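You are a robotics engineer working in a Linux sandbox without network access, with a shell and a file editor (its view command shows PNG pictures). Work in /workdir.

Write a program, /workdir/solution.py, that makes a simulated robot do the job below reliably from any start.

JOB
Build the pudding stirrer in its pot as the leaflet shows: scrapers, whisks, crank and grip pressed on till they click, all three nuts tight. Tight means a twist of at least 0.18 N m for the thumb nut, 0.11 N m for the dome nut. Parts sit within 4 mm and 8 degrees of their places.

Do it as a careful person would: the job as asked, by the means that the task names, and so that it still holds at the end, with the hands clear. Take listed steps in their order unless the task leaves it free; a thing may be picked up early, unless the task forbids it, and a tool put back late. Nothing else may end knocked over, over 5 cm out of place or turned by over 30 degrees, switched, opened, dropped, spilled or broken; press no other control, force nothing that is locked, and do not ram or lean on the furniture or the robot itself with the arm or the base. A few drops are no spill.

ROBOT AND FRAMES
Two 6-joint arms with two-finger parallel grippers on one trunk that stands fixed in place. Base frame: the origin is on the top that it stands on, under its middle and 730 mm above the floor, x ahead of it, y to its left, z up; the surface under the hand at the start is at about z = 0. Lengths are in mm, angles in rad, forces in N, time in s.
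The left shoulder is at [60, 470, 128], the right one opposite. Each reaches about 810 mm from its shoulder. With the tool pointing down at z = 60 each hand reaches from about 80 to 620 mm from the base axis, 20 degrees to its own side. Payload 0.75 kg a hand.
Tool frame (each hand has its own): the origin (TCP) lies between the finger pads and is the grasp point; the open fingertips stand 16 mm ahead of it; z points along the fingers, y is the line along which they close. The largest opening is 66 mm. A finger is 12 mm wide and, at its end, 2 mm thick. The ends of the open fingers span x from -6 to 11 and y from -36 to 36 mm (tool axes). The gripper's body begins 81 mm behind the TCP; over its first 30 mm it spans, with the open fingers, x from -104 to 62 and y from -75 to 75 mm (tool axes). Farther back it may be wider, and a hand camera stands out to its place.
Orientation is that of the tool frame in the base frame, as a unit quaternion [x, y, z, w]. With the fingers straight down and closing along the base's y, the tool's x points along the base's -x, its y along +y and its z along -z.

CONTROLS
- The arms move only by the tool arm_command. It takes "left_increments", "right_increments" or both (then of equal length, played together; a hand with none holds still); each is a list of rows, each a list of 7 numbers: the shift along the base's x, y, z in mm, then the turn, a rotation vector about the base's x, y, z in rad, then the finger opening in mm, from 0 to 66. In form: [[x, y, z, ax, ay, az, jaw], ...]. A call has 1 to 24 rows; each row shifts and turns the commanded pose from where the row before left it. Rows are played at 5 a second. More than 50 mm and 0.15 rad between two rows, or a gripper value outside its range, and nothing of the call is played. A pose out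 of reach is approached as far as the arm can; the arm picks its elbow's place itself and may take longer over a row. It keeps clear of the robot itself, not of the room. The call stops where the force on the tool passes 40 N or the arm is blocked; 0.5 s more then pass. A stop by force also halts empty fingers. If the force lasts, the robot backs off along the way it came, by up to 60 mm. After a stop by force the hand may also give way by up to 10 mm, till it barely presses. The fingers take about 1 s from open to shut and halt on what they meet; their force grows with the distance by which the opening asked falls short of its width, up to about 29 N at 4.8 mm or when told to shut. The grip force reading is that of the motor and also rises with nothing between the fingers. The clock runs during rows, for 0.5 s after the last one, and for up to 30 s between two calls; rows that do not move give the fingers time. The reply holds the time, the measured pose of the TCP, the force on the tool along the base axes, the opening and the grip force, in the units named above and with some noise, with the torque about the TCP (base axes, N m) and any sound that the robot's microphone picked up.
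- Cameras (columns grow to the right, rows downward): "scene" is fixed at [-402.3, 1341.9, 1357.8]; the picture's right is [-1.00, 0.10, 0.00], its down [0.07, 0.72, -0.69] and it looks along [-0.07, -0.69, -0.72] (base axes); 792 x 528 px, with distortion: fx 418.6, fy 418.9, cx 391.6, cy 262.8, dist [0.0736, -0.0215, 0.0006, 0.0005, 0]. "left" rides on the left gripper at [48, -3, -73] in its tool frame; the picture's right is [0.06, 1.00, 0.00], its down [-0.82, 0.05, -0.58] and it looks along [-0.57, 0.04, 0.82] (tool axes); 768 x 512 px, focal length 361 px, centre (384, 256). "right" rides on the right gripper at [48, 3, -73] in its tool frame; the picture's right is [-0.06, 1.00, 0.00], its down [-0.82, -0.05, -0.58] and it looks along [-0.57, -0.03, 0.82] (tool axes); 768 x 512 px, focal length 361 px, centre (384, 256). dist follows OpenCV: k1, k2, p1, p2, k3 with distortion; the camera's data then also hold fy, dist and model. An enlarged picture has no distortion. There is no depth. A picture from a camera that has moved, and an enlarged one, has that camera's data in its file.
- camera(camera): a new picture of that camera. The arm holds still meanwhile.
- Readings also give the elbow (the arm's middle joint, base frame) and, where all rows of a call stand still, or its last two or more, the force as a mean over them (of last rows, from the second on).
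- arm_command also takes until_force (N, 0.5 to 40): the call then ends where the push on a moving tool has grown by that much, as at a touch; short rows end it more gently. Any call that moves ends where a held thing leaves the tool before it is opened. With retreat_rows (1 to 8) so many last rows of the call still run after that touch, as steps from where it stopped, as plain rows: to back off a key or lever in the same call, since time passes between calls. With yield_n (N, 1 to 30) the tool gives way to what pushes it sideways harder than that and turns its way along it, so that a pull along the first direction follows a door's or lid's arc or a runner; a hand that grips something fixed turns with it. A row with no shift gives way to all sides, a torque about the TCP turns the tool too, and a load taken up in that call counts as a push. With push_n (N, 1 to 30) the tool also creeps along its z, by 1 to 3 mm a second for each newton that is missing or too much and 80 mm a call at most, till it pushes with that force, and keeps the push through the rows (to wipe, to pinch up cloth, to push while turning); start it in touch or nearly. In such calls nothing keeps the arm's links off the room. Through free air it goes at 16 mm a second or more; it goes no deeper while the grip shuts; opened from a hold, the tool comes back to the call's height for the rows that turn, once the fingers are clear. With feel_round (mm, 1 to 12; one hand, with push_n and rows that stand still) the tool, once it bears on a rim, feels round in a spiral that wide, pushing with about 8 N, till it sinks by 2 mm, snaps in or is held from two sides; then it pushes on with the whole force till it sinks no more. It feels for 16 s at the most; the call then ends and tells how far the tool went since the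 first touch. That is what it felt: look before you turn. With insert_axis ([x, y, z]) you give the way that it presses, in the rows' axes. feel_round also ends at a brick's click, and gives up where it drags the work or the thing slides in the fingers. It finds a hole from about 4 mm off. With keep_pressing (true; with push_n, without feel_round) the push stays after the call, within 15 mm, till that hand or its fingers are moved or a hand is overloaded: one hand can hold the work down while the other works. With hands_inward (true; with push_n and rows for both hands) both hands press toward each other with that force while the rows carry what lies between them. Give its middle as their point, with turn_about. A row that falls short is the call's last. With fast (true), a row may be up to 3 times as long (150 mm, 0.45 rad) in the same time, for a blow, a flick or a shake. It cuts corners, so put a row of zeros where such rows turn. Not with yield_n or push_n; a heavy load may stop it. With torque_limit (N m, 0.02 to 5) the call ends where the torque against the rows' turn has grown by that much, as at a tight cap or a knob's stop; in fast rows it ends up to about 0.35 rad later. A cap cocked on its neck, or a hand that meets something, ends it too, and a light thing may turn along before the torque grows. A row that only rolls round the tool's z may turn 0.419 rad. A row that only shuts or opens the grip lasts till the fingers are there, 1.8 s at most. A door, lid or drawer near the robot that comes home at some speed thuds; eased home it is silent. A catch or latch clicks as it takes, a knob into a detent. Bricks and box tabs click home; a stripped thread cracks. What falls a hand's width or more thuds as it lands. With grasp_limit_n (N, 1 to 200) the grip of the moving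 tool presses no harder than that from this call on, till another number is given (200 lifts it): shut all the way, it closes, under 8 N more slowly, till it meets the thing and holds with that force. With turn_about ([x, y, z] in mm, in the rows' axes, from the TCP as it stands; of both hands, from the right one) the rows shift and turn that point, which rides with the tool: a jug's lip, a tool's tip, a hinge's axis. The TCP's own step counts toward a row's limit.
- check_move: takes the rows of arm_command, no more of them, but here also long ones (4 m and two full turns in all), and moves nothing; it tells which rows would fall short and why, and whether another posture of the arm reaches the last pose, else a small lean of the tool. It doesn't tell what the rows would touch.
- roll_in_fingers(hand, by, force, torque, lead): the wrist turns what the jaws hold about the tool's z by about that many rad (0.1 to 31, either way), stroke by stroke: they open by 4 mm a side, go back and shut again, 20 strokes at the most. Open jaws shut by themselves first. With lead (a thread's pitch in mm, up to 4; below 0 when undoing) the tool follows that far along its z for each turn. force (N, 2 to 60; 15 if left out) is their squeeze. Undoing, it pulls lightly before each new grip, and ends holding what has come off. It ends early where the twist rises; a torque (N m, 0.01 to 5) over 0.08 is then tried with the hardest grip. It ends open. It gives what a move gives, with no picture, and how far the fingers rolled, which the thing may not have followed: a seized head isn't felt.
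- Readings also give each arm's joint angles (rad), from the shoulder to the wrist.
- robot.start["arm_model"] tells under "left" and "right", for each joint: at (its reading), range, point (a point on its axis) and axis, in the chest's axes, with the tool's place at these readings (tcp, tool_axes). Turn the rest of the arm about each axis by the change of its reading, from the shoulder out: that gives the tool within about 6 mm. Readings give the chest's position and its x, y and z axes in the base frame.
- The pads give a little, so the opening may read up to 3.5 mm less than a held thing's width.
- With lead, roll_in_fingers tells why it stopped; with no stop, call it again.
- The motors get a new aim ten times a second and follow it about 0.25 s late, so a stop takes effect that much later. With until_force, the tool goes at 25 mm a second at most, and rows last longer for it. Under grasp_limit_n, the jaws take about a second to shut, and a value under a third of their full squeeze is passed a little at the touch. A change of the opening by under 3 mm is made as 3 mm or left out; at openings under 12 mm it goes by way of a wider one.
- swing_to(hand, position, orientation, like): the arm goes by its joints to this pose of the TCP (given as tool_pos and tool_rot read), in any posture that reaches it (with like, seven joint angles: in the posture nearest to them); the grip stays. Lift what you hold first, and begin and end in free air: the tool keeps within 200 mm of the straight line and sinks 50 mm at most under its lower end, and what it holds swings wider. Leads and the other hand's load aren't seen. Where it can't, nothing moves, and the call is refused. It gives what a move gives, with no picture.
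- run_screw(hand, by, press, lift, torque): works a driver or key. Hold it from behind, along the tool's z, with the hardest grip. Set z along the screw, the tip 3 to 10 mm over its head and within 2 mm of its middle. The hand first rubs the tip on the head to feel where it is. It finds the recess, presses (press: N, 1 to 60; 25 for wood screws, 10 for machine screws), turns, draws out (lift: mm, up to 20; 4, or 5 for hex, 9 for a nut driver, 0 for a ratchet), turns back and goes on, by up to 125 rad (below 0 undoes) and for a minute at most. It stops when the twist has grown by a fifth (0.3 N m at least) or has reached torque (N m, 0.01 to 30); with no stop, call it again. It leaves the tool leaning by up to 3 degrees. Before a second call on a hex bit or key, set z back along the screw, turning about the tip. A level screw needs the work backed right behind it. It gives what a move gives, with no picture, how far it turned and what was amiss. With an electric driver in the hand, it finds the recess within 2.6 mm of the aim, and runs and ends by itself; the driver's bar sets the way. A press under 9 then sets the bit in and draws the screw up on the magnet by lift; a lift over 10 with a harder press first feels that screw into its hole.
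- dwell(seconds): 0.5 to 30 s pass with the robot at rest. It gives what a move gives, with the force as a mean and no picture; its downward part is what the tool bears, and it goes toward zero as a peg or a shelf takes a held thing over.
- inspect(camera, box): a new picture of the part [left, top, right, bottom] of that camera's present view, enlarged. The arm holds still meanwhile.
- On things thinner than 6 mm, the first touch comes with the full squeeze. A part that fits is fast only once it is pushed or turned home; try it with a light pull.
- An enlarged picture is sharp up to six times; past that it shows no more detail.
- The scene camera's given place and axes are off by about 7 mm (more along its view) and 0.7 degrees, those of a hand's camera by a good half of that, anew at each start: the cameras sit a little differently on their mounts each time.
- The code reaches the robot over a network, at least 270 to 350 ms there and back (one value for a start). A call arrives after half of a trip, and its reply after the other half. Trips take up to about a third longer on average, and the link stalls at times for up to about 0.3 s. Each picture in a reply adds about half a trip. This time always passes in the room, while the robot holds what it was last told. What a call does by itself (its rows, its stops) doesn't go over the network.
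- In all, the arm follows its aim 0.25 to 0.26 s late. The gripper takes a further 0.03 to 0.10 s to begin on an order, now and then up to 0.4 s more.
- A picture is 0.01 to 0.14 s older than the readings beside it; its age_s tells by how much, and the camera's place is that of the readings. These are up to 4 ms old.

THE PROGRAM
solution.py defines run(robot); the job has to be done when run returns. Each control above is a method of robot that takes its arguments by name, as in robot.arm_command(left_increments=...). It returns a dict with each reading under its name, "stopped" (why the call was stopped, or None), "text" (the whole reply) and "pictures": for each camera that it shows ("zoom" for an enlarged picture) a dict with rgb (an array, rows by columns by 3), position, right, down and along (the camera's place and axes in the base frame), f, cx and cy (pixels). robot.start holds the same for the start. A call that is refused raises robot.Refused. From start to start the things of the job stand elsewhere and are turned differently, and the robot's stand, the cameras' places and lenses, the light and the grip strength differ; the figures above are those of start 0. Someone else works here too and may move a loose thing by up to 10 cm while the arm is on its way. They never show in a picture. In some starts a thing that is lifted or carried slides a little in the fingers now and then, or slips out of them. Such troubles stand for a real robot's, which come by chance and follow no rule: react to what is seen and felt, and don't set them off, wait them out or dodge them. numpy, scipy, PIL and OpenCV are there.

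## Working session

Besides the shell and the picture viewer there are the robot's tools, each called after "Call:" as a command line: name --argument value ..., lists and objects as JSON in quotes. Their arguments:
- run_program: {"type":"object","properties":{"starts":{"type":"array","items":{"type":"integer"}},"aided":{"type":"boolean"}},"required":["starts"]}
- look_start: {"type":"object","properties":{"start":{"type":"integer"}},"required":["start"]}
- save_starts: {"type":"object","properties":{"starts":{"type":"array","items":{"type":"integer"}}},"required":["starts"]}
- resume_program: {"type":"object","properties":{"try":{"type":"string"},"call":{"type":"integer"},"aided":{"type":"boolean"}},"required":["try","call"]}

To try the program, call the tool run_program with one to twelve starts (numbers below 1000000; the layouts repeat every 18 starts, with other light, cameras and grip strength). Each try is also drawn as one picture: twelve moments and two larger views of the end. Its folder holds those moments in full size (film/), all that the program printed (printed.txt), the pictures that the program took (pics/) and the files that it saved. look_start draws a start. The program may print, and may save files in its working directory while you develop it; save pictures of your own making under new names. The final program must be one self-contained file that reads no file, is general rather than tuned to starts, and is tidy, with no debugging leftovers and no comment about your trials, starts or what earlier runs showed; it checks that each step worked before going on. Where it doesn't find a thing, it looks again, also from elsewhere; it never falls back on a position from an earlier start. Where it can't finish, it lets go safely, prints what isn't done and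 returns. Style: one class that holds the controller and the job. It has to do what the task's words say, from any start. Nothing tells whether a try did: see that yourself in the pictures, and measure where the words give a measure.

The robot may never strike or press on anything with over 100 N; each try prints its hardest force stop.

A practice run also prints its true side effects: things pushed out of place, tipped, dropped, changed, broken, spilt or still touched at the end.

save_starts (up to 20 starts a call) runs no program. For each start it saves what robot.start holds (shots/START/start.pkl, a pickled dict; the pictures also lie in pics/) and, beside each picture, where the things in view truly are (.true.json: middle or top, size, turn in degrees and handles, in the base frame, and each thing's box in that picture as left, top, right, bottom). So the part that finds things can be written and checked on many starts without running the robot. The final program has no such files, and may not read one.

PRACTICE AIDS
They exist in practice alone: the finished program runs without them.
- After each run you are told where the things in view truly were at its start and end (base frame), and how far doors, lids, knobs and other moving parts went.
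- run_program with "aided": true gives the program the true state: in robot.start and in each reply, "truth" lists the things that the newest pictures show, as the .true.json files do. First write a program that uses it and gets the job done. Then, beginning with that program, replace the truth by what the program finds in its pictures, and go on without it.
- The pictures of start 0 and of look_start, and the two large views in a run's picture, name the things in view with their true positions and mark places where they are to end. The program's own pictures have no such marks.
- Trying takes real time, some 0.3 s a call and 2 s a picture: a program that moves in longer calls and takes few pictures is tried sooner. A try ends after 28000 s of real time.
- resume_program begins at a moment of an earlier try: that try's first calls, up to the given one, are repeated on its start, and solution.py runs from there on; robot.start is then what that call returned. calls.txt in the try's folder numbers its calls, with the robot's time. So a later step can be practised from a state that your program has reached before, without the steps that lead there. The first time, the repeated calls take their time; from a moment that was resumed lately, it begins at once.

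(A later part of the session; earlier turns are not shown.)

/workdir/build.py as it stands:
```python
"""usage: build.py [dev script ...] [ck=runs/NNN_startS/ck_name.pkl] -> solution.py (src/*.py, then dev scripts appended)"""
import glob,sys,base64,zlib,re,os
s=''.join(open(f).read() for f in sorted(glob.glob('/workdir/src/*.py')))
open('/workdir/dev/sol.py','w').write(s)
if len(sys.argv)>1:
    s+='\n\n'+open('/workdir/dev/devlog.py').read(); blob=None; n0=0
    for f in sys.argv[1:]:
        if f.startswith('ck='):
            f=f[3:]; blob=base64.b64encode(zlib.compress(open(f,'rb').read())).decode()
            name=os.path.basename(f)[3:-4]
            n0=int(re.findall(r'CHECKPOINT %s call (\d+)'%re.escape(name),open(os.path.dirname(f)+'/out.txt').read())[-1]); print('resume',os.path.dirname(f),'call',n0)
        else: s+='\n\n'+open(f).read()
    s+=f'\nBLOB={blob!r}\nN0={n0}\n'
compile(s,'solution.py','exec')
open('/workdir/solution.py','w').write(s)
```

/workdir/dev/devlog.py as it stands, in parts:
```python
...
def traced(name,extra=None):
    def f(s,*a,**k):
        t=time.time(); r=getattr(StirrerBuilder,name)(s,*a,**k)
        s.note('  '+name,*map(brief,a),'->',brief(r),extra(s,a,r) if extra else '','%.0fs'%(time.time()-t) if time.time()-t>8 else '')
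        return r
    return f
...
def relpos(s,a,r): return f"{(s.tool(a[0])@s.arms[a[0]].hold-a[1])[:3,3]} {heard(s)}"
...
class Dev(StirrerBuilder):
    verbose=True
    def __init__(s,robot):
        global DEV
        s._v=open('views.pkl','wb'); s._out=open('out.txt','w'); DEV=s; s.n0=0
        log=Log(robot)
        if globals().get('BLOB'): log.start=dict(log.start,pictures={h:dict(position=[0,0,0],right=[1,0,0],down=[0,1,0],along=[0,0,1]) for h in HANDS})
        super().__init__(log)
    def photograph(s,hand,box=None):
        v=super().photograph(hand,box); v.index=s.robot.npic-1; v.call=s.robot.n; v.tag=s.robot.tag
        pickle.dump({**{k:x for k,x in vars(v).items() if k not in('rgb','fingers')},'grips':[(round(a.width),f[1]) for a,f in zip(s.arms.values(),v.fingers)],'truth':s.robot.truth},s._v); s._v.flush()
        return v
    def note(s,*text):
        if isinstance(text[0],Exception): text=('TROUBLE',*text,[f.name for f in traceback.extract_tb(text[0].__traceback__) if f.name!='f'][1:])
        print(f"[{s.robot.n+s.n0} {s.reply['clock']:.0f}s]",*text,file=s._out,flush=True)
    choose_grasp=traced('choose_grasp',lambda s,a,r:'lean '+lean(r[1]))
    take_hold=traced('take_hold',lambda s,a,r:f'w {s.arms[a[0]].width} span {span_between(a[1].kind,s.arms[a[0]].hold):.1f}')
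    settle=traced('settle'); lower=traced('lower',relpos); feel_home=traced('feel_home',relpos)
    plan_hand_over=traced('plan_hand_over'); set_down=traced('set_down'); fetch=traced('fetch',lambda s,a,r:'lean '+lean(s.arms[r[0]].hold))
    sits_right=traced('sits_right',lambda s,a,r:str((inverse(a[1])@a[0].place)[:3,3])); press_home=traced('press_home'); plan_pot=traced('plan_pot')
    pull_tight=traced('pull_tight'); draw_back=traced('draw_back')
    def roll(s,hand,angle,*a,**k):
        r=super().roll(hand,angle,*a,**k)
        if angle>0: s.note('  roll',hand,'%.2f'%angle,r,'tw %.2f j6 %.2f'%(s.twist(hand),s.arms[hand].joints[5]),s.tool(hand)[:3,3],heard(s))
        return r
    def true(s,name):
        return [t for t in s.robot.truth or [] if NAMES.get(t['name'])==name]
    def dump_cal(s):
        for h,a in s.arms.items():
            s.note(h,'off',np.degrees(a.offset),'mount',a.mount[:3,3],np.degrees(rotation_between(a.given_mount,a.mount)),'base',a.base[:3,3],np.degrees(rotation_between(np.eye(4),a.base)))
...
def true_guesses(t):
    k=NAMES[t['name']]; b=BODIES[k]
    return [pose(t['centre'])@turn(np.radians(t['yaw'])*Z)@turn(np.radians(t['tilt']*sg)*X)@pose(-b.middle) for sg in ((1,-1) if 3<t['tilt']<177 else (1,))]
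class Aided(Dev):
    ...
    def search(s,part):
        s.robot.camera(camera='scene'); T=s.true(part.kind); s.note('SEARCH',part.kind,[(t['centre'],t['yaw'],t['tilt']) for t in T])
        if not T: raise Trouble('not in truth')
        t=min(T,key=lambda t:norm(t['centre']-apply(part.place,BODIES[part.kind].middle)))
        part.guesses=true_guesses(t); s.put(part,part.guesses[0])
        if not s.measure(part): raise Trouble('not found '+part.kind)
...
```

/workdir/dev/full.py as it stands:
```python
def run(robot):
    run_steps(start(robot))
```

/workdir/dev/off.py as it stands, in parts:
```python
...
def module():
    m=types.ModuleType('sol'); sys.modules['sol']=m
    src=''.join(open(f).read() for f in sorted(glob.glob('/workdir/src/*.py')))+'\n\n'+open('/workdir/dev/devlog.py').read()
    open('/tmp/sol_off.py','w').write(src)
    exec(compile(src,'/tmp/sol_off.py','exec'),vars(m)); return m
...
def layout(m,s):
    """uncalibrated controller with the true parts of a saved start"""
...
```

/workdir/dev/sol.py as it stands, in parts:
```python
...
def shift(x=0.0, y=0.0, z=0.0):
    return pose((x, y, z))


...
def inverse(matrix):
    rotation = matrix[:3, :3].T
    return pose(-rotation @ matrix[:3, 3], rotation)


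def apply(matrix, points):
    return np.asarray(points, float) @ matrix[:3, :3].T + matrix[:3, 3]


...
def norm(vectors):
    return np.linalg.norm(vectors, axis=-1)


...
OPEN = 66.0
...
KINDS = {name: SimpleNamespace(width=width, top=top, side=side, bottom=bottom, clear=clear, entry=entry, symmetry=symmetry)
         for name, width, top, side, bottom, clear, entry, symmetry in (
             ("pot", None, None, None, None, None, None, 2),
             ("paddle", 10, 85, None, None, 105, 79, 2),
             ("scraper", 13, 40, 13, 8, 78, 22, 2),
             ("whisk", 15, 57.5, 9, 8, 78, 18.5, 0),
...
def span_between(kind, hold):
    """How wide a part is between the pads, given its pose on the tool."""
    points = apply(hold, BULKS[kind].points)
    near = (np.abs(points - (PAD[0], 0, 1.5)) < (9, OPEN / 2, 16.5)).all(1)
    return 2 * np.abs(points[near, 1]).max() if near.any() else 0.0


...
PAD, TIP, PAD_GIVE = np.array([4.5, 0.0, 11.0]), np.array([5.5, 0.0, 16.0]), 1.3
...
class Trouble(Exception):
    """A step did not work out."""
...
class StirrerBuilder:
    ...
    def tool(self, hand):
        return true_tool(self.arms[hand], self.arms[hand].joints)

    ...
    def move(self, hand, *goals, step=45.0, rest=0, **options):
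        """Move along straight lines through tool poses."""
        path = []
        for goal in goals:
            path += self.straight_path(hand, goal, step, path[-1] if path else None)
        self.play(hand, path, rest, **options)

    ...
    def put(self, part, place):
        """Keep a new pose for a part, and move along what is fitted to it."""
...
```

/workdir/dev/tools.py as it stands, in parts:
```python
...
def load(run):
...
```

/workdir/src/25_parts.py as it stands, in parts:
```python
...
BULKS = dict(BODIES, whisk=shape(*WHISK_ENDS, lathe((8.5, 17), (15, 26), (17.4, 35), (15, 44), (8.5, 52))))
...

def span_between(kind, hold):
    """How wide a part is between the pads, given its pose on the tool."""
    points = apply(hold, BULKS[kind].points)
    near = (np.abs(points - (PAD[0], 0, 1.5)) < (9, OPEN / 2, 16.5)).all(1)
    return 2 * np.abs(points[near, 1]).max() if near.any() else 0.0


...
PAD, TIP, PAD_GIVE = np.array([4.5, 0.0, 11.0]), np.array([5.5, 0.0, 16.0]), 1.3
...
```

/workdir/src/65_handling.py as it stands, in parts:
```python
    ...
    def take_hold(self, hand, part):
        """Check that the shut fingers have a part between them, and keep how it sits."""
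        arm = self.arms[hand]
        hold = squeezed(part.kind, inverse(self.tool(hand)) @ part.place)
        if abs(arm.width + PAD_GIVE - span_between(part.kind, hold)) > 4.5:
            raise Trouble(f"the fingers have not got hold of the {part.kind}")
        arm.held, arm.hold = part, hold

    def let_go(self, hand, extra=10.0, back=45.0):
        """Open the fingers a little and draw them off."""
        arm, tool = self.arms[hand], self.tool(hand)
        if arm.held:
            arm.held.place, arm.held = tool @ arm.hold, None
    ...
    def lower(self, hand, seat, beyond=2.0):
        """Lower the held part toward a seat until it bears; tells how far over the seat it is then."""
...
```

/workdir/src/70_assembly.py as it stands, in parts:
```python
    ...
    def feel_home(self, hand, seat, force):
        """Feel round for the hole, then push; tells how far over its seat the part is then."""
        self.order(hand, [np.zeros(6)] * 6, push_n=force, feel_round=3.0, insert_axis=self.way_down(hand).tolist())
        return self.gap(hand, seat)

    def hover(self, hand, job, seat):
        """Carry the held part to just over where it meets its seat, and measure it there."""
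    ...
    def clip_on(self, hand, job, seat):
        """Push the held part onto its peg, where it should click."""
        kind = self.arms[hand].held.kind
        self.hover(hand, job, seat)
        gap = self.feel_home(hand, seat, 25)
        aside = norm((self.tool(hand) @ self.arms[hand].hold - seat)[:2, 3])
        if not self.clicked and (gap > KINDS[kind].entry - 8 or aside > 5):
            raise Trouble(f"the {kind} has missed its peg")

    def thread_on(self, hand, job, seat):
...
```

```bash
cd /workdir && cut -c1-230 runs/032_start4/out.txt | head -150
```

```text
[56 119s] calibrated on 101 pairs of pictures to 0.58 px
[56 119s] left off [-1.24  0.19 -0.19  2.92  1.09  3.12] mount [ 49.02   0.43 -75.93] [-0.06 -0.14 -0.13] base [ 59.96 474.22 126.31] [-0.16  0.28  0.01]
[56 119s] right off [-1.95  0.97 -0.25  6.61  0.68 -4.55] mount [ 43.24   5.17 -67.65] [ 0.01 -0.2  -0.14] base [  60.04 -474.42  129.3 ] [ 0.3  -0.28 -0.01]
[62 133s]     fit pot [26, 27, 28] 0.69 at [362.75  19.23  -3.46] d [-2.31  4.42 -3.96] r [-0.2 -0.1  0.2] tilt 0.2 yaw -89.8
[62 133s] CHECKPOINT s0 call 62
[62 133s] === STEP 0 pot
[62 133s]   plan_pot pot -> [205. -10.   0.]  
[68 144s]     fit pot [29, 30, 31] 0.59 at [362.69  19.73   0.41] d [0.25 0.58 0.41] r [-0.1  0.3 -0. ] tilt 0.4 yaw -89.8
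[70 148s]     fit pot [32] 0.82 at [362.39  20.05   0.35] d [ 0.08 -0.14 -0.06] r [0.5 0.4 0.3] tilt 0.9 yaw -89.5
[77 161s]   settle left T[282.  -0.1 78.4] [ 4.5  0.  11. ] -> 0.83  
[90 193s]     fit pot [33, 34, 35] 0.53 at [196.87  -8.43   2.21] d [-2.42  1.22  1.8 ] r [ 0.6 -0.1  1.9] tilt 0.6 yaw -88.0
[90 193s] done 22s real
[90 193s] CHECKPOINT s1 call 90
[90 193s] === STEP 1 paddle
[96 205s]     fit pot [36, 37, 38] 0.52 at [197.13  -8.58   2.26] d [ 0.15 -0.09  0.06] r [-0.1 -0.1 -0.1] tilt 0.5 yaw -88.0
[104 226s]     fit paddle [39, 40, 41] 0.55 at [432.2  294.48   8.39] d [-2.36  4.27 -1.46] r [0.2 0.4 0.3] tilt 0.5 yaw -44.7
[104 226s]   choose_grasp paddle . -> (left,T[434. 298.5 104.4],29.80) lean 0 
[107 236s]     fit paddle [42] 0.39 at [431.77 294.19   8.52] d [-0.31 -0.12  0.13] r [-0.2  0.1 -0. ] tilt 0.5 yaw -44.8
[109 240s]   settle left T[434. 298.5 104.4] [ 4.5  0.  11. ] -> 0.93  
[110 241s]   take_hold left paddle -> None w 8.8 span 9.8 
[112 243s]     fit paddle [43] 0.47 at [431.2  296.49  54.9 ] d [ 0.07  0.55 -0.69] r [-0.3  0.2 -0. ] tilt 1.1 yaw -44.5
[112 243s]     fit paddle [43] 0.46 at [431.2  296.49  54.87] d [ 0.05  0.56 -0.66] r [-0.3  0.3 -0. ] tilt 1.1 yaw -44.5
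[112 243s]     fit paddle [43] 0.23 at [427.53 280.9   55.28] d [0.17 0.22 0.2 ] r [-0.1 -0.5  0.6] tilt 10.3 yaw -44.6
[112 243s]     fit paddle [43] 0.33 at [439.93 308.2   56.28] d [ 1.66 -2.14 -0.45] r [2.3 1.7 0.2] tilt 10.7 yaw -44.1
[112 243s]     fit paddle [43] 0.47 at [431.7  298.15  48.77] d [-0.27  0.49  0.47] r [-0.2 -1.  -0. ] tilt 2.0 yaw -44.4
[112 243s]     fit paddle [43] 0.25 at [427.86 280.9   50.33] d [-0.23 -0.1   0.21] r [ 0.2 -0.1  1.6] tilt 10.6 yaw -45.6
[112 243s]     fit paddle [43] 0.34 at [440.41 309.76  51.02] d [-0.04 -2.25 -0.2 ] r [2.4 1.8 0. ] tilt 10.6 yaw -44.0
[112 243s]     fit paddle [43] 0.50 at [432.   299.22  44.98] d [-0.36  0.49 -0.7 ] r [-0.1 -1.9  0. ] tilt 2.8 yaw -44.4
[112 243s]     fit paddle [43] 0.22 at [428.21 282.29  44.54] d [-0.29 -0.67  0.77] r [-0.4 -1.4  1.3] tilt 9.4 yaw -45.4
[112 243s]     fit paddle [43] 0.36 at [440.87 311.35  46.41] d [ 1.19 -2.11  0.01] r [ 2.7 -1.  -0.1] tilt 13.3 yaw -43.7
[112 243s]   fetch paddle . -> (left,T[0. 0. 4.5]) lean 0 15s
[114 248s]     fit pot [44] 0.69 at [197.84  -8.95   1.51] d [ 0.86  0.1  -0.75] r [-0.5  0.2 -0.2] tilt 0.3 yaw -88.2
[115 248s]     fit paddle [45] 0.65 at [199.5  -11.87 112.93] d [ 0.1  -0.12 -0.16] r [ 0.2 -0.1 -0.2] tilt 0.3 yaw -88.1
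[124 266s]   settle left T[201.4 -8.1 183.6] [ 3.83  0.53 93.87] -> 0.45  
[125 266s]     fit paddle [46] 0.66 at [197.84  -9.77  91.5 ] d [ 0.04 -0.03 -0.11] r [ 0.1 -0.   0.1] tilt 0.1 yaw -87.9
[130 273s]   lower left T[197.1 -8.6  6.8] -> 53.14 [ 0.08  2.93 53.14] ['stopped in row 2 (left hand): the force on the tool changed by as much as w'] 
[131 294s]   feel_home left T[197.1 -8.6  6.8] 8 -> -2.72 [ 1.16 -0.58 -2.72] ['the left tool went since the first touch: [0.5, 0.3, -1.5]'] 9s
[140 316s]     fit paddle [47, 48, 49] 0.50 at [196.86  -7.16   5.23] d [-0.49  0.42  1.2 ] r [1.5 0.9 2.9] tilt 0.6 yaw -84.7
[140 316s]   sits_right paddle T[197.1 -8.6  6.8] 3.00 -> True [-1.45 -0.23 -1.55] 
[140 316s]   sits_right paddle T[197.1 -8.6  6.8] 3.00 -> True [-1.45 -0.23 -1.55] 
[140 316s] done 51s real
[140 316s] CHECKPOINT s2 call 140
[140 316s] === STEP 2 scraper
[146 327s]     fit paddle [50, 51, 52] 0.51 at [196.71  -7.15   5.01] d [-0.05  0.05 -0.22] r [-0.   0.1  0. ] tilt 0.7 yaw -84.6
[154 348s]     fit scraper [53, 54, 55] 0.62 at [256.42 468.22  18.43] d [-2.59  3.85  1.49] r [-0.1  0.7 -0.2] tilt 89.9 yaw -4.2
[154 348s]     fit scraper [53, 54, 55] 0.54 at [251.72 414.32  18.19] d [-3.28  4.69  1.05] r [-0.3  0.4 -0.2] tilt 90.3 yaw -4.2
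[154 348s]   choose_grasp scraper . -> (left,T[255.3 450.8 29.5],54.00) lean 1 
[157 356s]     fit scraper [56] 0.74 at [255.72 468.45  18.63] d [-0.68  0.23  0.22] r [-0.  -0.1  0. ] tilt 89.8 yaw -4.2
[159 360s]   settle left T[255.3 450.8 29.5] [ 4.5  0.  11. ] -> 0.48  
[160 361s]   take_hold left scraper -> None w 29.3 span 34.0 
[162 363s]     fit scraper [57] 0.78 at [258.47 468.32  65.51] d [-0.35  0.09 -0.03] r [ 0.3 -0.   0.9] tilt 90.2 yaw -5.2
[162 363s]   plan_hand_over left . -> (T[360.  0. 190.],T[ 4.5 0. 51. ],31)  
[164 369s]     fit scraper [58] 0.78 at [370.88   5.78 159.84] d [ 0.4   0.15 -0.34] r [ 0.   0.5 -0.1] tilt 38.5 yaw 44.2
[167 373s]     fit scraper [59, 60] 0.60 at [371.02   4.12 160.12] d [-0.77 -0.59  0.31] r [-0.2 -0.5 -0. ] tilt 38.1 yaw 44.3
[169 378s]   settle right T[373.5 -24.6 202.4] [ 4.5  0.  11. ] -> 0.60  
[170 379s]   take_hold right scraper -> None w 12.2 span 13.3 
[174 383s]     fit scraper [61, 62] 0.67 at [370.67   3.35 158.98] d [ 0.6   0.74 -0.66] r [-0.2  0.3  0.3] tilt 38.1 yaw 44.1
[175 388s]   fetch scraper . -> (right,T[60. 0. 5.]) lean 0 27s
[177 392s]     fit paddle [63] 0.59 at [196.87  -7.56   6.37] d [ 0.1  -0.17  1.37] r [-0.2 -0.1 -0. ] tilt 0.7 yaw -84.7
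[178 392s]     fit scraper [64] 0.76 at [202.38 -66.68  96.74] d [ 0.59 -0.15 -1.71] r [ 0.1 -0.3 -0.7] tilt 1.8 yaw 97.3
[181 400s]   settle right T[203.3 -61.3 83.9] [ 5.61  0.64 48.11] -> 0.34  
[182 400s]     fit scraper [65] 0.73 at [205.3  -66.76  34.94] d [-0.09  0.04 -0.02] r [ 0.1 -0.1 -0.5] tilt 0.8 yaw 95.8
[183 405s]   feel_home right T[202.4 -66.9  9.8] 25 -> 2.52 [-1.03 -0.75  2.52] ['the right tool went since the first touch: [-0.7, -1.7, -20.0]', 'heard: snap', 'stopped in row 6 (right hand): it sank and bears again, or is held 
[185 408s] done 42s real
[185 408s] CHECKPOINT s3 call 185
[185 408s] === STEP 3 scraper
[192 424s]     fit group [66, 67, 68] 0.44 at [196.87  -8.1    6.02] d [ 0.27 -1.22  1.01] r [0.3 0.1 0.1] tilt 0.9 yaw -84.5
[200 448s]     fit scraper [69, 70, 71] 0.70 at [206.67 147.59   7.57] d [-2.41  2.91  1.33] r [-0.6 -0.1 -0. ] tilt 73.6 yaw 178.0
[200 448s]     fit scraper [69, 70, 71] 0.56 at [208.83 199.55  22.83] d [-2.23  2.2   1.23] r [33.1  0.3 -0.3] tilt 106.1 yaw 178.1
[200 448s]   choose_grasp scraper . -> (left,T[207. 158.1 26.8],54.00) lean 9 
[203 456s]     fit scraper [72] 0.74 at [206.78 148.07   8.08] d [0.13 0.44 0.66] r [0.4 1.2 0.3] tilt 73.3 yaw 178.3
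[208 465s]   settle left T[207. 158.1 26.8] [ 4.5  0.  11. ] -> 0.35  
[209 467s]   take_hold left scraper -> None w 29.3 span 34.0 
[211 469s]     fit scraper [73] 0.74 at [207.43 148.88  56.45] d [-0.17  0.38 -0.94] r [-0.   0.7  0. ] tilt 73.3 yaw 177.5
[211 469s]   plan_hand_over left . -> (T[360.  0. 190.],T[ 4.5 0. 51. ],31)  
[214 478s]     fit scraper [74] 0.82 at [375.33  -6.63 169.81] d [-0.06  0.06  0.17] r [ 0.4 -0.2 -0.1] tilt 28.0 yaw 44.3
[217 481s]     fit scraper [75, 76] 0.77 at [374.9   -7.06 169.6 ] d [0.09 0.3  0.07] r [-0.  -0.5 -0.1] tilt 27.9 yaw 44.3
[219 486s]   settle right T[361.4 -21.6 216.8] [ 4.5  0.  11. ] -> 0.56  
[220 487s]   take_hold right scraper -> None w 12.2 span 13.3 
[224 491s]     fit scraper [77, 78] 0.70 at [375.12  -7.78 167.27] d [0.47 0.41 0.34] r [-0.1  0.   0.2] tilt 27.9 yaw 43.9
[226 500s]   fetch scraper . -> (right,T[-60.  0.  5.]) lean 0 36s
[228 506s]     fit group [79] 0.68 at [197.31  -8.26   5.91] d [-0.04  0.25 -0.1 ] r [-0.4 -0.4  0.3] tilt 0.4 yaw -84.3
[229 506s]     fit scraper [80] 0.70 at [191.92  52.7   95.26] d [ 0.24  0.51 -1.32] r [ 0.1  0.1 -2.2] tilt 2.7 yaw -81.6
[232 513s]   settle right T[191.7 46.1 88. ] [ 4.96  0.93 50.52] -> 0.31  
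[233 513s]     fit scraper [81] 0.69 at [191.33  53.12  36.46] d [ 0.11 -0.02 -0.09] r [ 0.1 -0.2  0.1] tilt 1.2 yaw -84.8
[234 518s]   feel_home right T[191.2 51.6 11.5] 25 -> 0.45 [ 0.29 -0.82  0.45] ['the right tool went since the first touch: [-0.9, -0.7, -19.8]', 'heard: snap', 'stopped in row 6 (right hand): it sank and bears again, or is held f
[236 521s] done 55s real
[236 521s] CHECKPOINT s4 call 236
[236 521s] === STEP 4 whisk
[243 535s]     fit group [82, 83, 84] 0.49 at [196.78  -8.46   5.68] d [-0.35 -0.07 -0.33] r [-0.3 -0.2 -0.3] tilt 0.6 yaw -84.8
[251 555s]     fit whisk [85, 86, 87] 0.22 at [278.49 376.25  25.93] d [ 1.42 -0.92 -1.44] r [ 10.9 -18.5  -8.4] tilt 90.7 yaw 24.4
[251 555s]     fit whisk [85, 86, 87] 0.23 at [303.7  322.71  25.69] d [0.92 1.74 2.16] r [ 4.   6.1 -8.3] tilt 83.6 yaw 24.9
[252 555s] SEARCH whisk [([305.0, 347.0, 27.0], -7.0, 90), ([314.0, 475.0, 17.0], 62.0, 90)]
[260 572s]     fit whisk [89, 90, 91] 0.73 at [306.18 381.72  28.12] d [-2.52  3.94  1.08] r [-0.2 -2.6  0.1] tilt 90.1 yaw -6.9
[260 572s]     fit whisk [89, 90, 91] 0.37 at [299.14 320.48  25.07] d [-2.75  4.18  0.99] r [ 5.3 -1.5  1.2] tilt 84.6 yaw -5.8
[260 572s]   choose_grasp whisk . -> (left,T[306.9 368.  38.8],37.93) lean 12 
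[262 577s]     fit whisk [92] 0.74 at [306.76 381.61  28.16] d [ 0.56 -0.1   0.05] r [-0. -0. -0.] tilt 90.1 yaw -6.9
[265 582s]   settle left T[306.9 368.  38.8] [ 4.5  0.  11. ] -> 0.72  
[266 584s]   take_hold left whisk -> None w 15.7 span 17.0 
[268 586s]     fit whisk [93] 0.70 at [311.31 381.15  72.29] d [-0.14  0.58  0.23] r [ 0.1 -0.6 -0.6] tilt 90.1 yaw -5.8
[268 586s]   plan_hand_over left . -> (T[360.  0. 190.],T[ 3.9 2.2 68.5],33)  
[270 591s]     fit whisk [94] 0.72 at [362.69  -0.19 161.66] d [ 0.14  0.01 -0.28] r [0.  0.2 0.1] tilt 39.4 yaw 12.1
[273 595s]     fit whisk [95, 96] 0.64 at [362.78  -1.52 161.86] d [-0.44 -0.45  0.53] r [ 0.1 -0.6  0.1] tilt 38.8 yaw 12.1
[280 609s]   settle right T[366.8 -41.9 217.2] [ 4.5  0.  11. ] -> 0.94  
[281 610s]   take_hold right whisk -> None w 13.7 span 17.9 
[285 614s]     fit whisk [97, 98] 0.63 at [363.31  -2.58 160.37] d [-0.16 -0.14 -0.87] r [ 0.7  0.6 -0.5] tilt 37.8 yaw 12.4
[286 619s]   fetch whisk . -> (right,T[ 0. 46. 5.]) lean 1 36s
[288 623s]     fit group [99] 0.70 at [195.52  -9.16   6.88] d [-0.78 -0.67  1.19] r [-0.   0.4  0.1] tilt 1.0 yaw -84.8
[289 623s]     fit whisk [100] 0.60 at [241.1   -3.78  95.95] d [ 0.59  0.57 -1.06] r [-0.5 -0.3 -0.3] tilt 1.0 yaw -16.2
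[293 632s]   settle right T[248.5 -4.1 99.9] [ 5.51  0.33 67.15] -> 0.50  
[294 632s]     fit whisk [101] 0.56 at [242.45  -5.26  32.66] d [ 0.23 -0.04 -0.47] r [ 0.2  0.  -0. ] tilt 0.9 yaw -17.6
[295 651s]   feel_home right T[242.6 -4.3 10.2] 25 -> -0.00 [ 1.65 -0.28 -0.  ] ['the right tool went since the first touch: [-0.1, -1.4, -2.2]'] 9s
[303 666s]     fit whisk [102, 103, 104] 0.66 at [243.38  -4.26  12.06] d [-0.66  0.9   1.82] r [-1.   0.5  1.2] tilt 0.5 yaw -17.9
[303 666s]   sits_right whisk T[242.6 -4.3 10.2] 11.00 -> True [0.66 0.29 1.82] 
[303 666s]   sits_right whisk T[242.6 -4.3 10.2] 11.00 -> True [0.66 0.29 1.82] 
[310 681s]     fit whisk [105, 106, 107] 0.63 at [243.93  -3.7   11.54] d [ 0.57  0.61 -0.52] r [-0.1  0.  -2.1] tilt 0.6 yaw -20.0
[312 686s]     fit whisk [108] 0.67 at [243.31  -4.6   12.41] d [-0.53 -0.97  0.87] r [ 0.1  0.2 -0.1] tilt 0.7 yaw -20.0
[316 694s]   settle right T[246.  1.8 93.5] [ 5.5  0.  16. ] -> 0.33  
[320 701s]   press_home whisk -> None  14s
[320 701s] done 80s real
[320 701s] CHECKPOINT s5 call 320
[320 701s] === STEP 5 whisk
[326 711s]     fit group [109, 110, 111] 0.44 at [197.15  -8.39   6.36] d [0.7  0.09 0.67] r [-0.   0.3  0.3] tilt 0.9 yaw -84.5
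[333 729s]     fit whisk [112, 113, 114] 0.20 at [283.13 489.17  24.5 ] d [-5.3  -2.96  3.82] r [-10.   13.9  -4.9] tilt 96.8 yaw 58.1
[333 729s]     fit whisk [112, 113, 114] 0.19 at [345.29 454.79  10.29] d [ 5.93 -2.38 -6.42] r [-3.8  3.  -7. ] tilt 89.5 yaw 55.0
[334 729s] SEARCH whisk [([246.0, -7.0, 41.0], 22.0, 0), ([314.0, 475.0, 17.0], 62.0, 90)]
[340 740s]     fit whisk [116, 117, 118] 0.22 at [287.58 488.84  19.53] d [-1.39 -4.42  3.72] r [ 1.8 -3.7 -8.1] tilt 87.8 yaw 54.0
[340 740s]     fit whisk [116, 117, 118] 0.22 at [340.55 450.81  23.3 ] d [ 4.49 -3.69 -1.09] r [-11.5  -8.7 -15.3] tilt 103.8 yaw 46.1
[340 740s] TROUBLE not found whisk ['put_on', 'fetch', 'pick', 'locate', 'search']
[343 747s]   draw_back -> None  
[349 762s]     fit group [119, 120, 121] 0.42 at [197.04  -7.34   5.4 ] d [-0.24  1.06 -0.96] r [-0.  -0.1  0. ] tilt 0.8 yaw -84.5
[356 779s]     fit whisk [122, 123, 124] 0.20 at [285.25 490.32  22.37] d [-3.72 -2.66  2.04] r [-9.9 13.4 -6.8] tilt 96.2 yaw 56.0
[357 779s] SEARCH whisk [([246.0, -7.0, 41.0], 22.0, 0), ([314.0, 475.0, 17.0], 62.0, 90)]
[363 790s]     fit whisk [126, 127, 128] 0.22 at [288.35 489.8   18.65] d [-0.47 -3.28  2.1 ] r [-4.7  1.9 -7.7] tilt 89.2 yaw 54.2
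[363 790s]     fit whisk [126, 127, 128] 0.22 at [340.61 451.3   22.32] d [ 4.43 -3.55 -2.62] r [-23.3  -1.7 -16.4] tilt 104.8 yaw 43.0
[363 790s] TROUBLE not found whisk ['put_on', 'fetch', 'pick', 'locate', 'search']
[366 797s]   draw_back -> None  
[372 812s]     fit group [129, 130, 131] 0.45 at [197.2   -7.45   5.71] d [ 0.02 -0.07  0.31] r [-0.  -0.1  0. ] tilt 0.6 yaw -84.5
[379 829s]     fit whisk [132, 133, 134] 0.19 at [288.48 489.28  20.31] d [-0.74 -3.71 -1.54] r [ 4.9  7.6 -8. ] tilt 99.0 yaw 54.0
[380 829s] SEARCH whisk [([246.0, -7.0, 41.0], 22.0, 0), ([314.0, 475.0, 17.0], 62.0, 90)]
[386 840s]     fit whisk [136, 137, 138] 0.21 at [285.98 488.13  20.24] d [-2.24 -4.02  4.76] r [-0.3 -3.1 -5.6] tilt 87.2 yaw 56.4
[386 840s]     fit whisk [136, 137, 138] 0.20 at [340.76 450.68  21.21] d [ 4.73 -3.64 -2.71] r [-14.   -5.9 -16. ] tilt 102.9 yaw 45.0
[386 840s] TROUBLE not found whisk ['put_on', 'fetch', 'pick', 'locate', 'search']
[389 848s]   draw_back -> None  
[395 863s]     fit group [139, 140, 141] 0.44 at [196.92  -7.27   5.67] d [ 0.01  0.11 -0.04] r [ 0.1  0.3 -0. ] tilt 0.9 yaw -84.5
[402 880s]     fit whisk [142, 143, 144] 0.22 at [287.46 490.68  21.92] d [-2.33 -3.08  0.14] r [  7.7   5.6 -10.1] tilt 98.9 yaw 51.7
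[403 880s] SEARCH whisk [([246.0, -7.0, 41.0], 22.0, 0), ([314.0, 475.0, 17.0], 62.0, 90)]
[409 891s]     fit whisk [146, 147, 148] 0.23 at [288.46 489.51  18.58] d [ 0.99 -1.3  -1.19] r [ 6.9  2.  -3. ] tilt 95.1 yaw 58.7
[409 891s]     fit whisk [146, 147, 148] 0.19 at [341.14 451.5   22.64] d [ 4.57 -3.52 -1.59] r [ -7.8 -11.1 -13.4] tilt 103.5 yaw 48.5
[409 891s] TROUBLE not found whisk ['put_on', 'fetch', 'pick', 'locate', 'search']
```

```bash
cd /workdir && python3 - <<'E'
def sub(f,a,b,n=1):
    s=open(f).read(); assert s.count(a)>=1,(f,a); open(f,'w').write(s.replace(a,b) if n==0 else s.replace(a,b,n))
sub('dev/devlog.py',"part.guesses=true_guesses(t); s.put(part,part.guesses[0])","part.guesses=true_guesses(t) if not(KINDS[part.kind].symmetry==0 and 20<t['tilt']<160) else [g for k in range(12) for g in true_guesses(dict(t,yaw=t['yaw']+15*k))]; s.put(part,part.guesses[0])")
sub('src/65_handling.py',"if abs(arm.width + PAD_GIVE - span_between(part.kind, hold)) > 4.5:","if not -6 < arm.width + PAD_GIVE - span_between(part.kind, hold) < 4:")
E
python3 build.py dev/full.py ck=runs/032_start4/ck_s5.pkl
```

```text
resume runs/032_start4 call 320
```

Call:
resume_program --try "032_start4" --call 320 --aided true

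```text
start 4: the program ran to its end; ended at 1260 s after 257 calls; force stops 0; side effects: none; picture: runs/033_start4/film.png
truly, at the start (base frame, mm): stirring pot middle [365.0, 15.0, 52.0], turned -90.0 degrees; stirrer paddle middle [435.0, 290.0, 71.0], turned -45.0 degrees; half lid middle [418.0, -277.0, 22.0], turned 1.0 degrees; half lid middle [409.0, -420.0, 22.0], turned -36.0 degrees; wooden bridge middle [363.0, -194.0, 24.0], turned 1.0 degrees; shaft bush middle [283.0, -473.0, 11.0], turned 106.0 degrees; pot scraper middle [257.0, 437.0, 17.0], turned -4.0 degrees; whisk cage middle [290.0, 349.0, 27.0], turned 33.0 degrees; thumb nut middle [330.0, 230.0, 17.0], turned -90.0 degrees; pot scraper middle [210.0, 171.0, 14.0], turned 178.0 degrees; whisk cage middle [314.0, 475.0, 17.0], turned 62.0 degrees; thumb nut middle [151.0, 200.0, 7.0], turned -124.0 degrees; stirrer crank middle [294.0, -292.0, 27.0], turned -89.0 degrees; dome nut middle [173.0, -413.0, 10.0], turned -164.0 degrees; wooden grip middle [115.0, -254.0, 12.0], turned -160.0 degrees; bridge board middle [364.0, -294.0, 9.0], turned -89.0 degrees
truly, at the end (base frame, mm): stirring pot middle [200.0, -12.0, 52.0], turned -88.0 degrees; stirrer paddle middle [201.0, -11.0, 66.0], turned -85.0 degrees; half lid middle [418.0, -277.0, 22.0], turned 1.0 degrees; half lid middle [409.0, -420.0, 22.0], turned -36.0 degrees; wooden bridge middle [200.0, -12.0, 86.0], turned 92.0 degrees; shaft bush middle [281.0, -468.0, 11.0], turned 108.0 degrees; pot scraper middle [206.0, -70.0, 38.0], turned 95.0 degrees; whisk cage middle [246.0, -7.0, 41.0], turned 22.0 degrees; thumb nut middle [330.0, 230.0, 17.0], turned -90.0 degrees; whisk cage middle [155.0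, -15.0, 41.0], turned 65.0 degrees; thumb nut middle [151.0, 200.0, 7.0], turned -124.0 degrees; stirrer crank middle [294.0, -292.0, 27.0], turned -89.0 degrees; dome nut middle [173.0, -413.0, 10.0], turned -164.0 degrees; wooden grip middle [115.0, -254.0, 12.0], turned -160.0 degrees; bridge board middle [364.0, -294.0, 9.0], turned -89.0 degrees; paddle board middle [365.0, 310.0, 5.0], turned -90.0 degrees
```

```bash
cd /workdir && grep -v "fit whisk.* 0\.[12]" runs/033_start4/out.txt | cut -c1-210 | head -90
```

```text
[320 701s] CHECKPOINT s5 call 320
[320 701s] === STEP 5 whisk
[326 711s]     fit group [0, 1, 2] 0.49 at [197.51  -8.13   6.38] d [0.65 0.43 0.69] r [-0.1 -0.1  0.5] tilt 0.5 yaw -84.4
[334 728s] SEARCH whisk [([246.0, -7.0, 41.0], 22.0, 0), ([314.0, 475.0, 17.0], 62.0, 90)]
[340 740s]     fit whisk [7, 8, 9] 0.35 at [329.97 503.38  11.46] d [-1.12  2.7  -2.44] r [-7.4 -0.1  9.6] tilt 84.3 yaw 146.9
[340 740s]     fit whisk [7, 8, 9] 0.35 at [297.08 451.98  18.28] d [-3.17  4.75  2.15] r [ -7.8 -18.7   1.3] tilt 88.4 yaw 153.0
[340 740s]     fit whisk [7, 8, 9] 0.74 at [324.83 506.78  18.35] d [-3.56  4.32  1.17] r [-0.2 -1.   0.4] tilt 90.3 yaw 152.4
[340 740s]     fit whisk [7, 8, 9] 0.33 at [323.89 508.33  17.84] d [ 1.69  3.52 -1.45] r [ 3.7 -2.8 -2.4] tilt 94.2 yaw 164.5
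[340 740s]     fit whisk [7, 8, 9] 0.30 at [312.57 444.8   20.35] d [2.51 0.4  0.33] r [-6.  -9.2 -8.9] tilt 95.6 yaw 173.6
[340 740s]     fit whisk [7, 8, 9] 0.32 at [323.16 507.08  18.08] d [2.54 1.82 2.34] r [ -2.    3.9 -14.4] tilt 87.7 yaw 167.5
[340 740s]   choose_grasp whisk . -> (left,T[325.1 501.5 29. ],37.93) lean 14 
[345 751s]   settle left T[325.1 501.5 29. ] [ 4.5  0.  11. ] -> 0.40  
[346 752s]   take_hold left whisk -> None w 15.5 span 17.9 
[348 754s]     fit whisk [11] 0.73 at [329.48 503.35  64.05] d [ 0.31  0.35 -0.24] r [ 0.   1.1 -0.1] tilt 89.6 yaw 152.8
[348 754s]   plan_hand_over left . -> (T[360.  0. 190.],T[-3.2 -3.2 68.5],33)  
[357 772s]   settle right T[333.1 -27.4 232.1] [ 4.5  0.  11. ] -> 1.00  
[358 773s] TROUBLE the fingers have not got hold of the whisk ['put_on', 'fetch', 'hand_over', 'take_hold']
[363 786s]   draw_back -> None  
[369 801s]     fit group [15, 16, 17] 0.44 at [197.25  -7.36   5.93] d [-0.06  0.55 -0.45] r [ 0.2  0.2 -0.1] tilt 0.7 yaw -84.5
[370 805s]   plan_hand_over left . -> (T[360.  0. 190.],T[-3.2 -3.2 68.5],33)  
[372 812s]     fit whisk [18] 0.70 at [362.34  -6.71 169.46] d [-0.44 -0.13 -0.25] r [ 0.   0.9 -0.1] tilt 35.2 yaw -176.5
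[377 820s]   settle right T[331.6 -26.3 228.2] [ 4.5  0.  11. ] -> 0.15  
[378 821s]   take_hold right whisk -> None w 13.5 span 17.9 
[383 830s]   fetch whisk . -> (right,T[ 0. -46.  5.]) lean 1 17s
[385 835s]     fit group [23] 0.61 at [196.84  -7.57   6.46] d [-0.65 -0.38  0.53] r [ 0.2 -0.2  0. ] tilt 0.6 yaw -84.5
[389 842s]   settle right T[157.8 -12.1 100.7] [ 5.18  0.88 66.76] -> 0.23  
[390 842s]     fit whisk [25] 0.65 at [151.64 -12.51  33.72] d [ 0.06  0.03 -0.12] r [ 0.  -0.   0.3] tilt 0.7 yaw 140.1
[391 861s]   feel_home right T[151.5 -11.8 11.5] 25 -> -0.02 [ 0.85  1.46 -0.02] ['the right tool went since the first touch: [0.4, 1.3, -1.8]'] 10s
[399 876s]     fit whisk [26, 27, 28] 0.70 at [151.87 -11.6   12.74] d [-0.49 -0.98  1.3 ] r [-0.4  0.  10.5] tilt 0.5 yaw 150.2
[399 876s]   sits_right whisk T[151.5 -11.8 11.5] 11.00 -> True [-0.12 -0.37  1.29] 
[399 876s]   sits_right whisk T[151.5 -11.8 11.5] 11.00 -> True [-0.12 -0.37  1.29] 
[409 900s]     fit whisk [32] 0.79 at [152.64 -10.82  13.04] d [0.76 0.4  0.52] r [0.2 0.  0. ] tilt 0.6 yaw 147.5
[418 917s]   settle left T[153.9 -16.7 94.5] [ 5.5  0.  16. ] -> 1.52  
[422 924s]   press_home whisk -> None  18s
[422 924s] done 108s real
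[422 924s] CHECKPOINT s6 call 422
[422 924s] === STEP 6 bridge
[429 942s]     fit pot [33, 34, 35] 0.55 at [196.76  -8.2    2.21] d [-0.35  0.49 -0.06] r [-0.1  0.   0. ] tilt 0.4 yaw -88.0
[435 956s]     fit bridge [36, 37, 38] 0.79 at [ 359.99 -190.7    18.66] d [-2.93  3.23  0.66] r [ 0.6  0.8 -0.2] tilt 1.0 yaw 0.8
[435 956s]   choose_grasp bridge . -> (right,T[ 364.7 -190.8  36.1],52.00) lean 1 
[437 962s]     fit bridge [39] 0.88 at [ 359.98 -191.18   18.9 ] d [ 0.01 -0.47  0.23] r [-0.1  0.2 -0. ] tilt 1.1 yaw 0.8
[439 966s]   settle right T[ 364.7 -190.8  36.1] [ 4.5  0.  11. ] -> 1.02  
[440 967s]   take_hold right bridge -> None w 31.3 span 32.0 
[442 969s]     fit bridge [40] 0.76 at [ 361.92 -189.36   63.7 ] d [-0.31  0.54 -0.12] r [ 0.3  0.  -0.6] tilt 1.1 yaw 1.8
[442 969s]   fetch bridge . -> (right,T[ 0. 0. 80.]) lean 0 11s
[444 975s]     fit pot [41] 0.86 at [197.24  -8.77   2.58] d [ 0.97 -0.45  0.37] r [-0.1  0.6 -1. ] tilt 0.7 yaw -89.0
[445 975s]     fit bridge [42] 0.72 at [198.65  -5.74 148.58] d [-0.03  0.05 -0.09] r [-0.2  0.1 -0. ] tilt 1.6 yaw 92.2
[448 982s]   settle right T[197.7 -5.3 149.4] [ 3.71  0.57 16.15] -> 0.56  
[449 982s]     fit bridge [43] 0.70 at [199.28  -8.5  132.64] d [-0.08  0.   -0.01] r [0.1 0.  0. ] tilt 0.7 yaw 91.8
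[450 986s]   lower right T[197.  -8.6 82.2] -> 0.20 [-0.72 -0.9   0.2 ] [] 
[458 1002s]     fit bridge [44, 45, 46] 0.69 at [197.46  -9.2   81.65] d [ 1.13  0.27 -0.76] r [ 0.5 -0.2  0.1] tilt 0.7 yaw 92.3
[458 1002s]   sits_right bridge T[197.  -8.6 82.2] 2.00 -> True [-0.59 -0.43 -0.55] 
[458 1002s]   sits_right bridge T[197.  -8.6 82.2] 2.00 -> True [-0.59 -0.43 -0.55] 
[458 1002s] done 34s real
[458 1002s] CHECKPOINT s7 call 458
[458 1002s] === STEP 7 bush
[465 1016s]     fit group [47, 48, 49] 0.43 at [197.75  -7.35   5.58] d [ 0.18 -0.89 -0.29] r [ 0.5 -0.6  0. ] tilt 0.6 yaw -84.4
[471 1026s]     fit bridge [50, 51, 52] 0.67 at [197.54 -10.13  81.98] d [ 0.21 -0.9   0.33] r [-0.3  1.2 -0.2] tilt 0.7 yaw 92.1
[478 1042s]     fit bush [53, 54, 55] 0.82 at [ 280.17 -470.78   22.75] d [-2.97  2.25  1.26] r [ 0.2  0.8 -0.9] tilt 179.2 yaw 105.1
[478 1042s]   choose_grasp bush . -> (right,T[ 284.8 -470.8  30.2],39.70) lean 1 
[480 1047s]     fit bush [56] 0.82 at [ 279.98 -471.08   22.71] d [-0.18 -0.28 -0.05] r [ 0.1 -0.1 -0. ] tilt 179.3 yaw 105.1
[483 1053s]   settle right T[ 284.8 -470.8  30.2] [ 4.5  0.  11. ] -> 0.80  
[484 1054s] TROUBLE the fingers have not got hold of the bush ['put_on', 'fetch', 'pick', 'take_hold']
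[487 1060s]   draw_back -> None  
[493 1071s]     fit bridge [57, 58, 59] 0.67 at [198.58 -10.46  83.05] d [ 0.95 -0.32  1.07] r [-0.1 -0.8  0.1] tilt 0.1 yaw 92.2
[501 1092s]     fit bush [60, 61, 62] 0.80 at [ 280.27 -469.92   22.32] d [ 0.1   0.87 -0.44] r [-0.  -0.  -4.9] tilt 179.2 yaw 100.2
[501 1092s]   choose_grasp bush . -> (right,T[ 284.8 -469.2  29.8],39.70) lean 1 
[503 1099s]     fit bush [63] 0.83 at [ 279.79 -470.19   22.98] d [-0.48 -0.26  0.67] r [ 0.1 -0.  -0. ] tilt 179.2 yaw 100.2
[507 1107s]   settle right T[ 284.8 -469.2  29.8] [ 4.5  0.  11. ] -> 0.82  
[508 1108s] TROUBLE the fingers have not got hold of the bush ['put_on', 'fetch', 'pick', 'take_hold']
[511 1114s]   draw_back -> None  
[517 1129s]     fit bridge [64, 65, 66] 0.76 at [197.08 -10.23  82.57] d [-1.5   0.21 -0.48] r [ 0.3 -0.   0. ] tilt 0.3 yaw 92.3
[524 1145s]     fit bush [67, 68, 69] 0.80 at [ 278.82 -468.44   22.48] d [-1.46  1.48  0.16] r [-0.   0.  -0.7] tilt 179.2 yaw 99.5
[524 1145s]   choose_grasp bush . -> (right,T[ 283.4 -467.7  29.9],39.70) lean 1 
[526 1150s]     fit bush [70] 0.82 at [ 279.52 -469.05   22.77] d [ 0.71 -0.6   0.29] r [ 0.  -0.1 -0. ] tilt 179.3 yaw 99.5
[529 1156s]   settle right T[ 283.4 -467.7  29.9] [ 4.5  0.  11. ] -> 0.56  
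[530 1157s] TROUBLE the fingers have not got hold of the bush ['put_on', 'fetch', 'pick', 'take_hold']
[533 1162s]   draw_back -> None  
[539 1174s]     fit bridge [71, 72, 73] 0.73 at [198.1   -9.6   82.63] d [0.99 0.66 0.05] r [-0.3 -0.3  0.1] tilt 0.5 yaw 92.4
[547 1195s]     fit bush [74, 75, 76] 0.81 at [ 279.35 -467.24   22.54] d [0.54 1.2  0.06] r [ 0.  -0.  -1.5] tilt 179.2 yaw 98.0
[547 1195s]   choose_grasp bush . -> (right,T[ 283.9 -466.6  30. ],39.70) lean 1 
[549 1202s]     fit bush [77] 0.82 at [ 279.22 -467.65   22.69] d [-0.12 -0.4   0.15] r [ 0. -0. -0.] tilt 179.2 yaw 98.0
[551 1206s]   settle right T[ 283.9 -466.6  30. ] [ 4.5  0.  11. ] -> 1.06  
[552 1207s] TROUBLE the fingers have not got hold of the bush ['put_on', 'fetch', 'pick', 'take_hold']
[555 1212s]   draw_back -> None  
[561 1228s]     fit bridge [78, 79, 80] 0.73 at [197.82  -9.33  81.74] d [-0.28  0.22 -0.88] r [ 0.4 -0.  -0. ] tilt 0.6 yaw 92.4
[568 1244s]     fit bush [81, 82, 83] 0.80 at [ 278.56 -465.86   22.31] d [-0.8   1.38 -0.23] r [-0.  -0.   2.7] tilt 179.2 yaw 100.7
[568 1244s]   choose_grasp bush . -> (right,T[ 283.1 -465.  29.8],39.70) lean 1 
[570 1249s]     fit bush [84] 0.83 at [ 278.97 -466.37   22.67] d [ 0.42 -0.49  0.36] r [ 0.1  0.  -0. ] tilt 179.2 yaw 100.7
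[572 1253s]   settle right T[ 283.1 -465.  29.8] [ 4.5  0.  11. ] -> 0.32  
```

```bash
cd /workdir && python3 - <<'E'
import sys; sys.path.insert(0,'dev')
from tools import *
L,_=load('runs/033_start4')
print([(i+320,L[i][2].get('left_width'),L[i][2].get('right_width')) for i in (37,38,39,164,165)])
def sub(f,a,b,n=1):
    s=open(f).read(); assert s.count(a)>=1,(f,a); open(f,'w').write(s.replace(a,b) if n==0 else s.replace(a,b,n))
sub('src/25_parts.py','''def span_between(kind, hold):
    """How wide a part is between the pads, given its pose on the tool."""
    points = apply(hold, BULKS[kind].points)
    near = (np.abs(points - (PAD[0], 0, 1.5)) < (9, OPEN / 2, 16.5)).all(1)
''','''def span_between(kind, hold, depth=18.0):
    """How wide a part is between the pads, down to some depth, given its pose on the tool."""
    points = apply(hold, BULKS[kind].points)
    near = (np.abs(points - (PAD[0], 0, depth - 16)) < (9, OPEN / 2, 16)).all(1)
''')
sub('src/65_handling.py',"if not -6 < arm.width + PAD_GIVE - span_between(part.kind, hold) < 4:","if not span_between(part.kind, hold, 13) - 6 < arm.width + PAD_GIVE < span_between(part.kind, hold) + 4:")
sub('src/70_assembly.py','''        kind = self.arms[hand].held.kind
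        self.hover(hand, job, seat)
        gap = self.feel_home(hand, seat, 25)
        aside = norm((self.tool(hand) @ self.arms[hand].hold - seat)[:2, 3])
        if not self.clicked and (gap > KINDS[kind].entry - 8 or aside > 5):
            raise Trouble(f"the {kind} has missed its peg")
''','''        arm = self.arms[hand]
        entered = KINDS[arm.held.kind].entry - 8
        self.hover(hand, job, seat)
        if self.lower(hand, seat) > entered:
            self.feel_home(hand, seat, 25)
        if not self.clicked:
            if self.gap(hand, seat) > entered or norm((self.tool(hand) @ arm.hold - seat)[:2, 3]) > 5:
                raise Trouble(f"the {arm.held.kind} has missed its peg")
            self.move(hand, shift(z=-20) @ seat @ inverse(arm.hold), step=3, until_force=26)
''')
sub('dev/devlog.py',"settle=traced('settle');","clip_on=traced('clip_on',lambda s,a,r:f'{s.clicked} {relpos(s,(a[0],a[2]),r)}'); settle=traced('settle');")
E
python3 build.py dev/full.py ck=runs/033_start4/ck_s7.pkl
```

```text
[(357, 15.3, 32.9), (358, 15.3, 13.5), (359, 15.3, 23.6), (484, 1.6, 17.8), (485, 1.6, 27.7)]
resume runs/033_start4 call 458
```

Call:
resume_program --try "033_start4" --call 458 --aided true

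```text
start 4: the program ran to its end; ended at 3134 s after 923 calls; force stops 0; side effects: none; picture: runs/034_start4/film.png
truly, at the start (base frame, mm): stirring pot middle [365.0, 15.0, 52.0], turned -90.0 degrees; stirrer paddle middle [435.0, 290.0, 71.0], turned -45.0 degrees; half lid middle [418.0, -277.0, 22.0], turned 1.0 degrees; half lid middle [409.0, -420.0, 22.0], turned -36.0 degrees; wooden bridge middle [363.0, -194.0, 24.0], turned 1.0 degrees; shaft bush middle [283.0, -473.0, 11.0], turned 106.0 degrees; pot scraper middle [257.0, 437.0, 17.0], turned -4.0 degrees; whisk cage middle [290.0, 349.0, 27.0], turned 33.0 degrees; thumb nut middle [330.0, 230.0, 17.0], turned -90.0 degrees; pot scraper middle [210.0, 171.0, 14.0], turned 178.0 degrees; whisk cage middle [314.0, 475.0, 17.0], turned 62.0 degrees; thumb nut middle [151.0, 200.0, 7.0], turned -124.0 degrees; stirrer crank middle [294.0, -292.0, 27.0], turned -89.0 degrees; dome nut middle [173.0, -413.0, 10.0], turned -164.0 degrees; wooden grip middle [115.0, -254.0, 12.0], turned -160.0 degrees; bridge board middle [364.0, -294.0, 9.0], turned -89.0 degrees
truly, at the end (base frame, mm): stirring pot middle [192.0, -15.0, 52.0], turned -96.0 degrees; stirrer paddle middle [191.0, -17.0, 66.0], turned -95.0 degrees; half lid middle [139.0, -9.0, 86.0], turned 84.0 degrees; half lid middle [244.0, -18.0, 86.0], turned -96.0 degrees; wooden bridge middle [191.0, -16.0, 86.0], turned 84.0 degrees; shaft bush middle [191.0, -17.0, 92.0], turned 125.0 degrees; pot scraper middle [185.0, -77.0, 38.0], turned 84.0 degrees; thumb nut middle [203.0, 88.0, 99.0], turned -146.0 degrees; whisk cage middle [145.0, -13.0, 41.0], turned 54.0 degrees; thumb nut middle [180.0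, -118.0, 99.0], turned 131.0 degrees; stirrer crank middle [188.0, -45.0, 119.0], turned -95.0 degrees; dome nut middle [191.0, -17.0, 127.0], turned 27.0 degrees; wooden grip middle [185.0, -76.0, 132.0], turned -37.0 degrees; paddle board middle [365.0, 310.0, 5.0], turned -90.0 degrees; bridge board middle [364.0, -294.0, 9.0], turned -89.0 degrees
```

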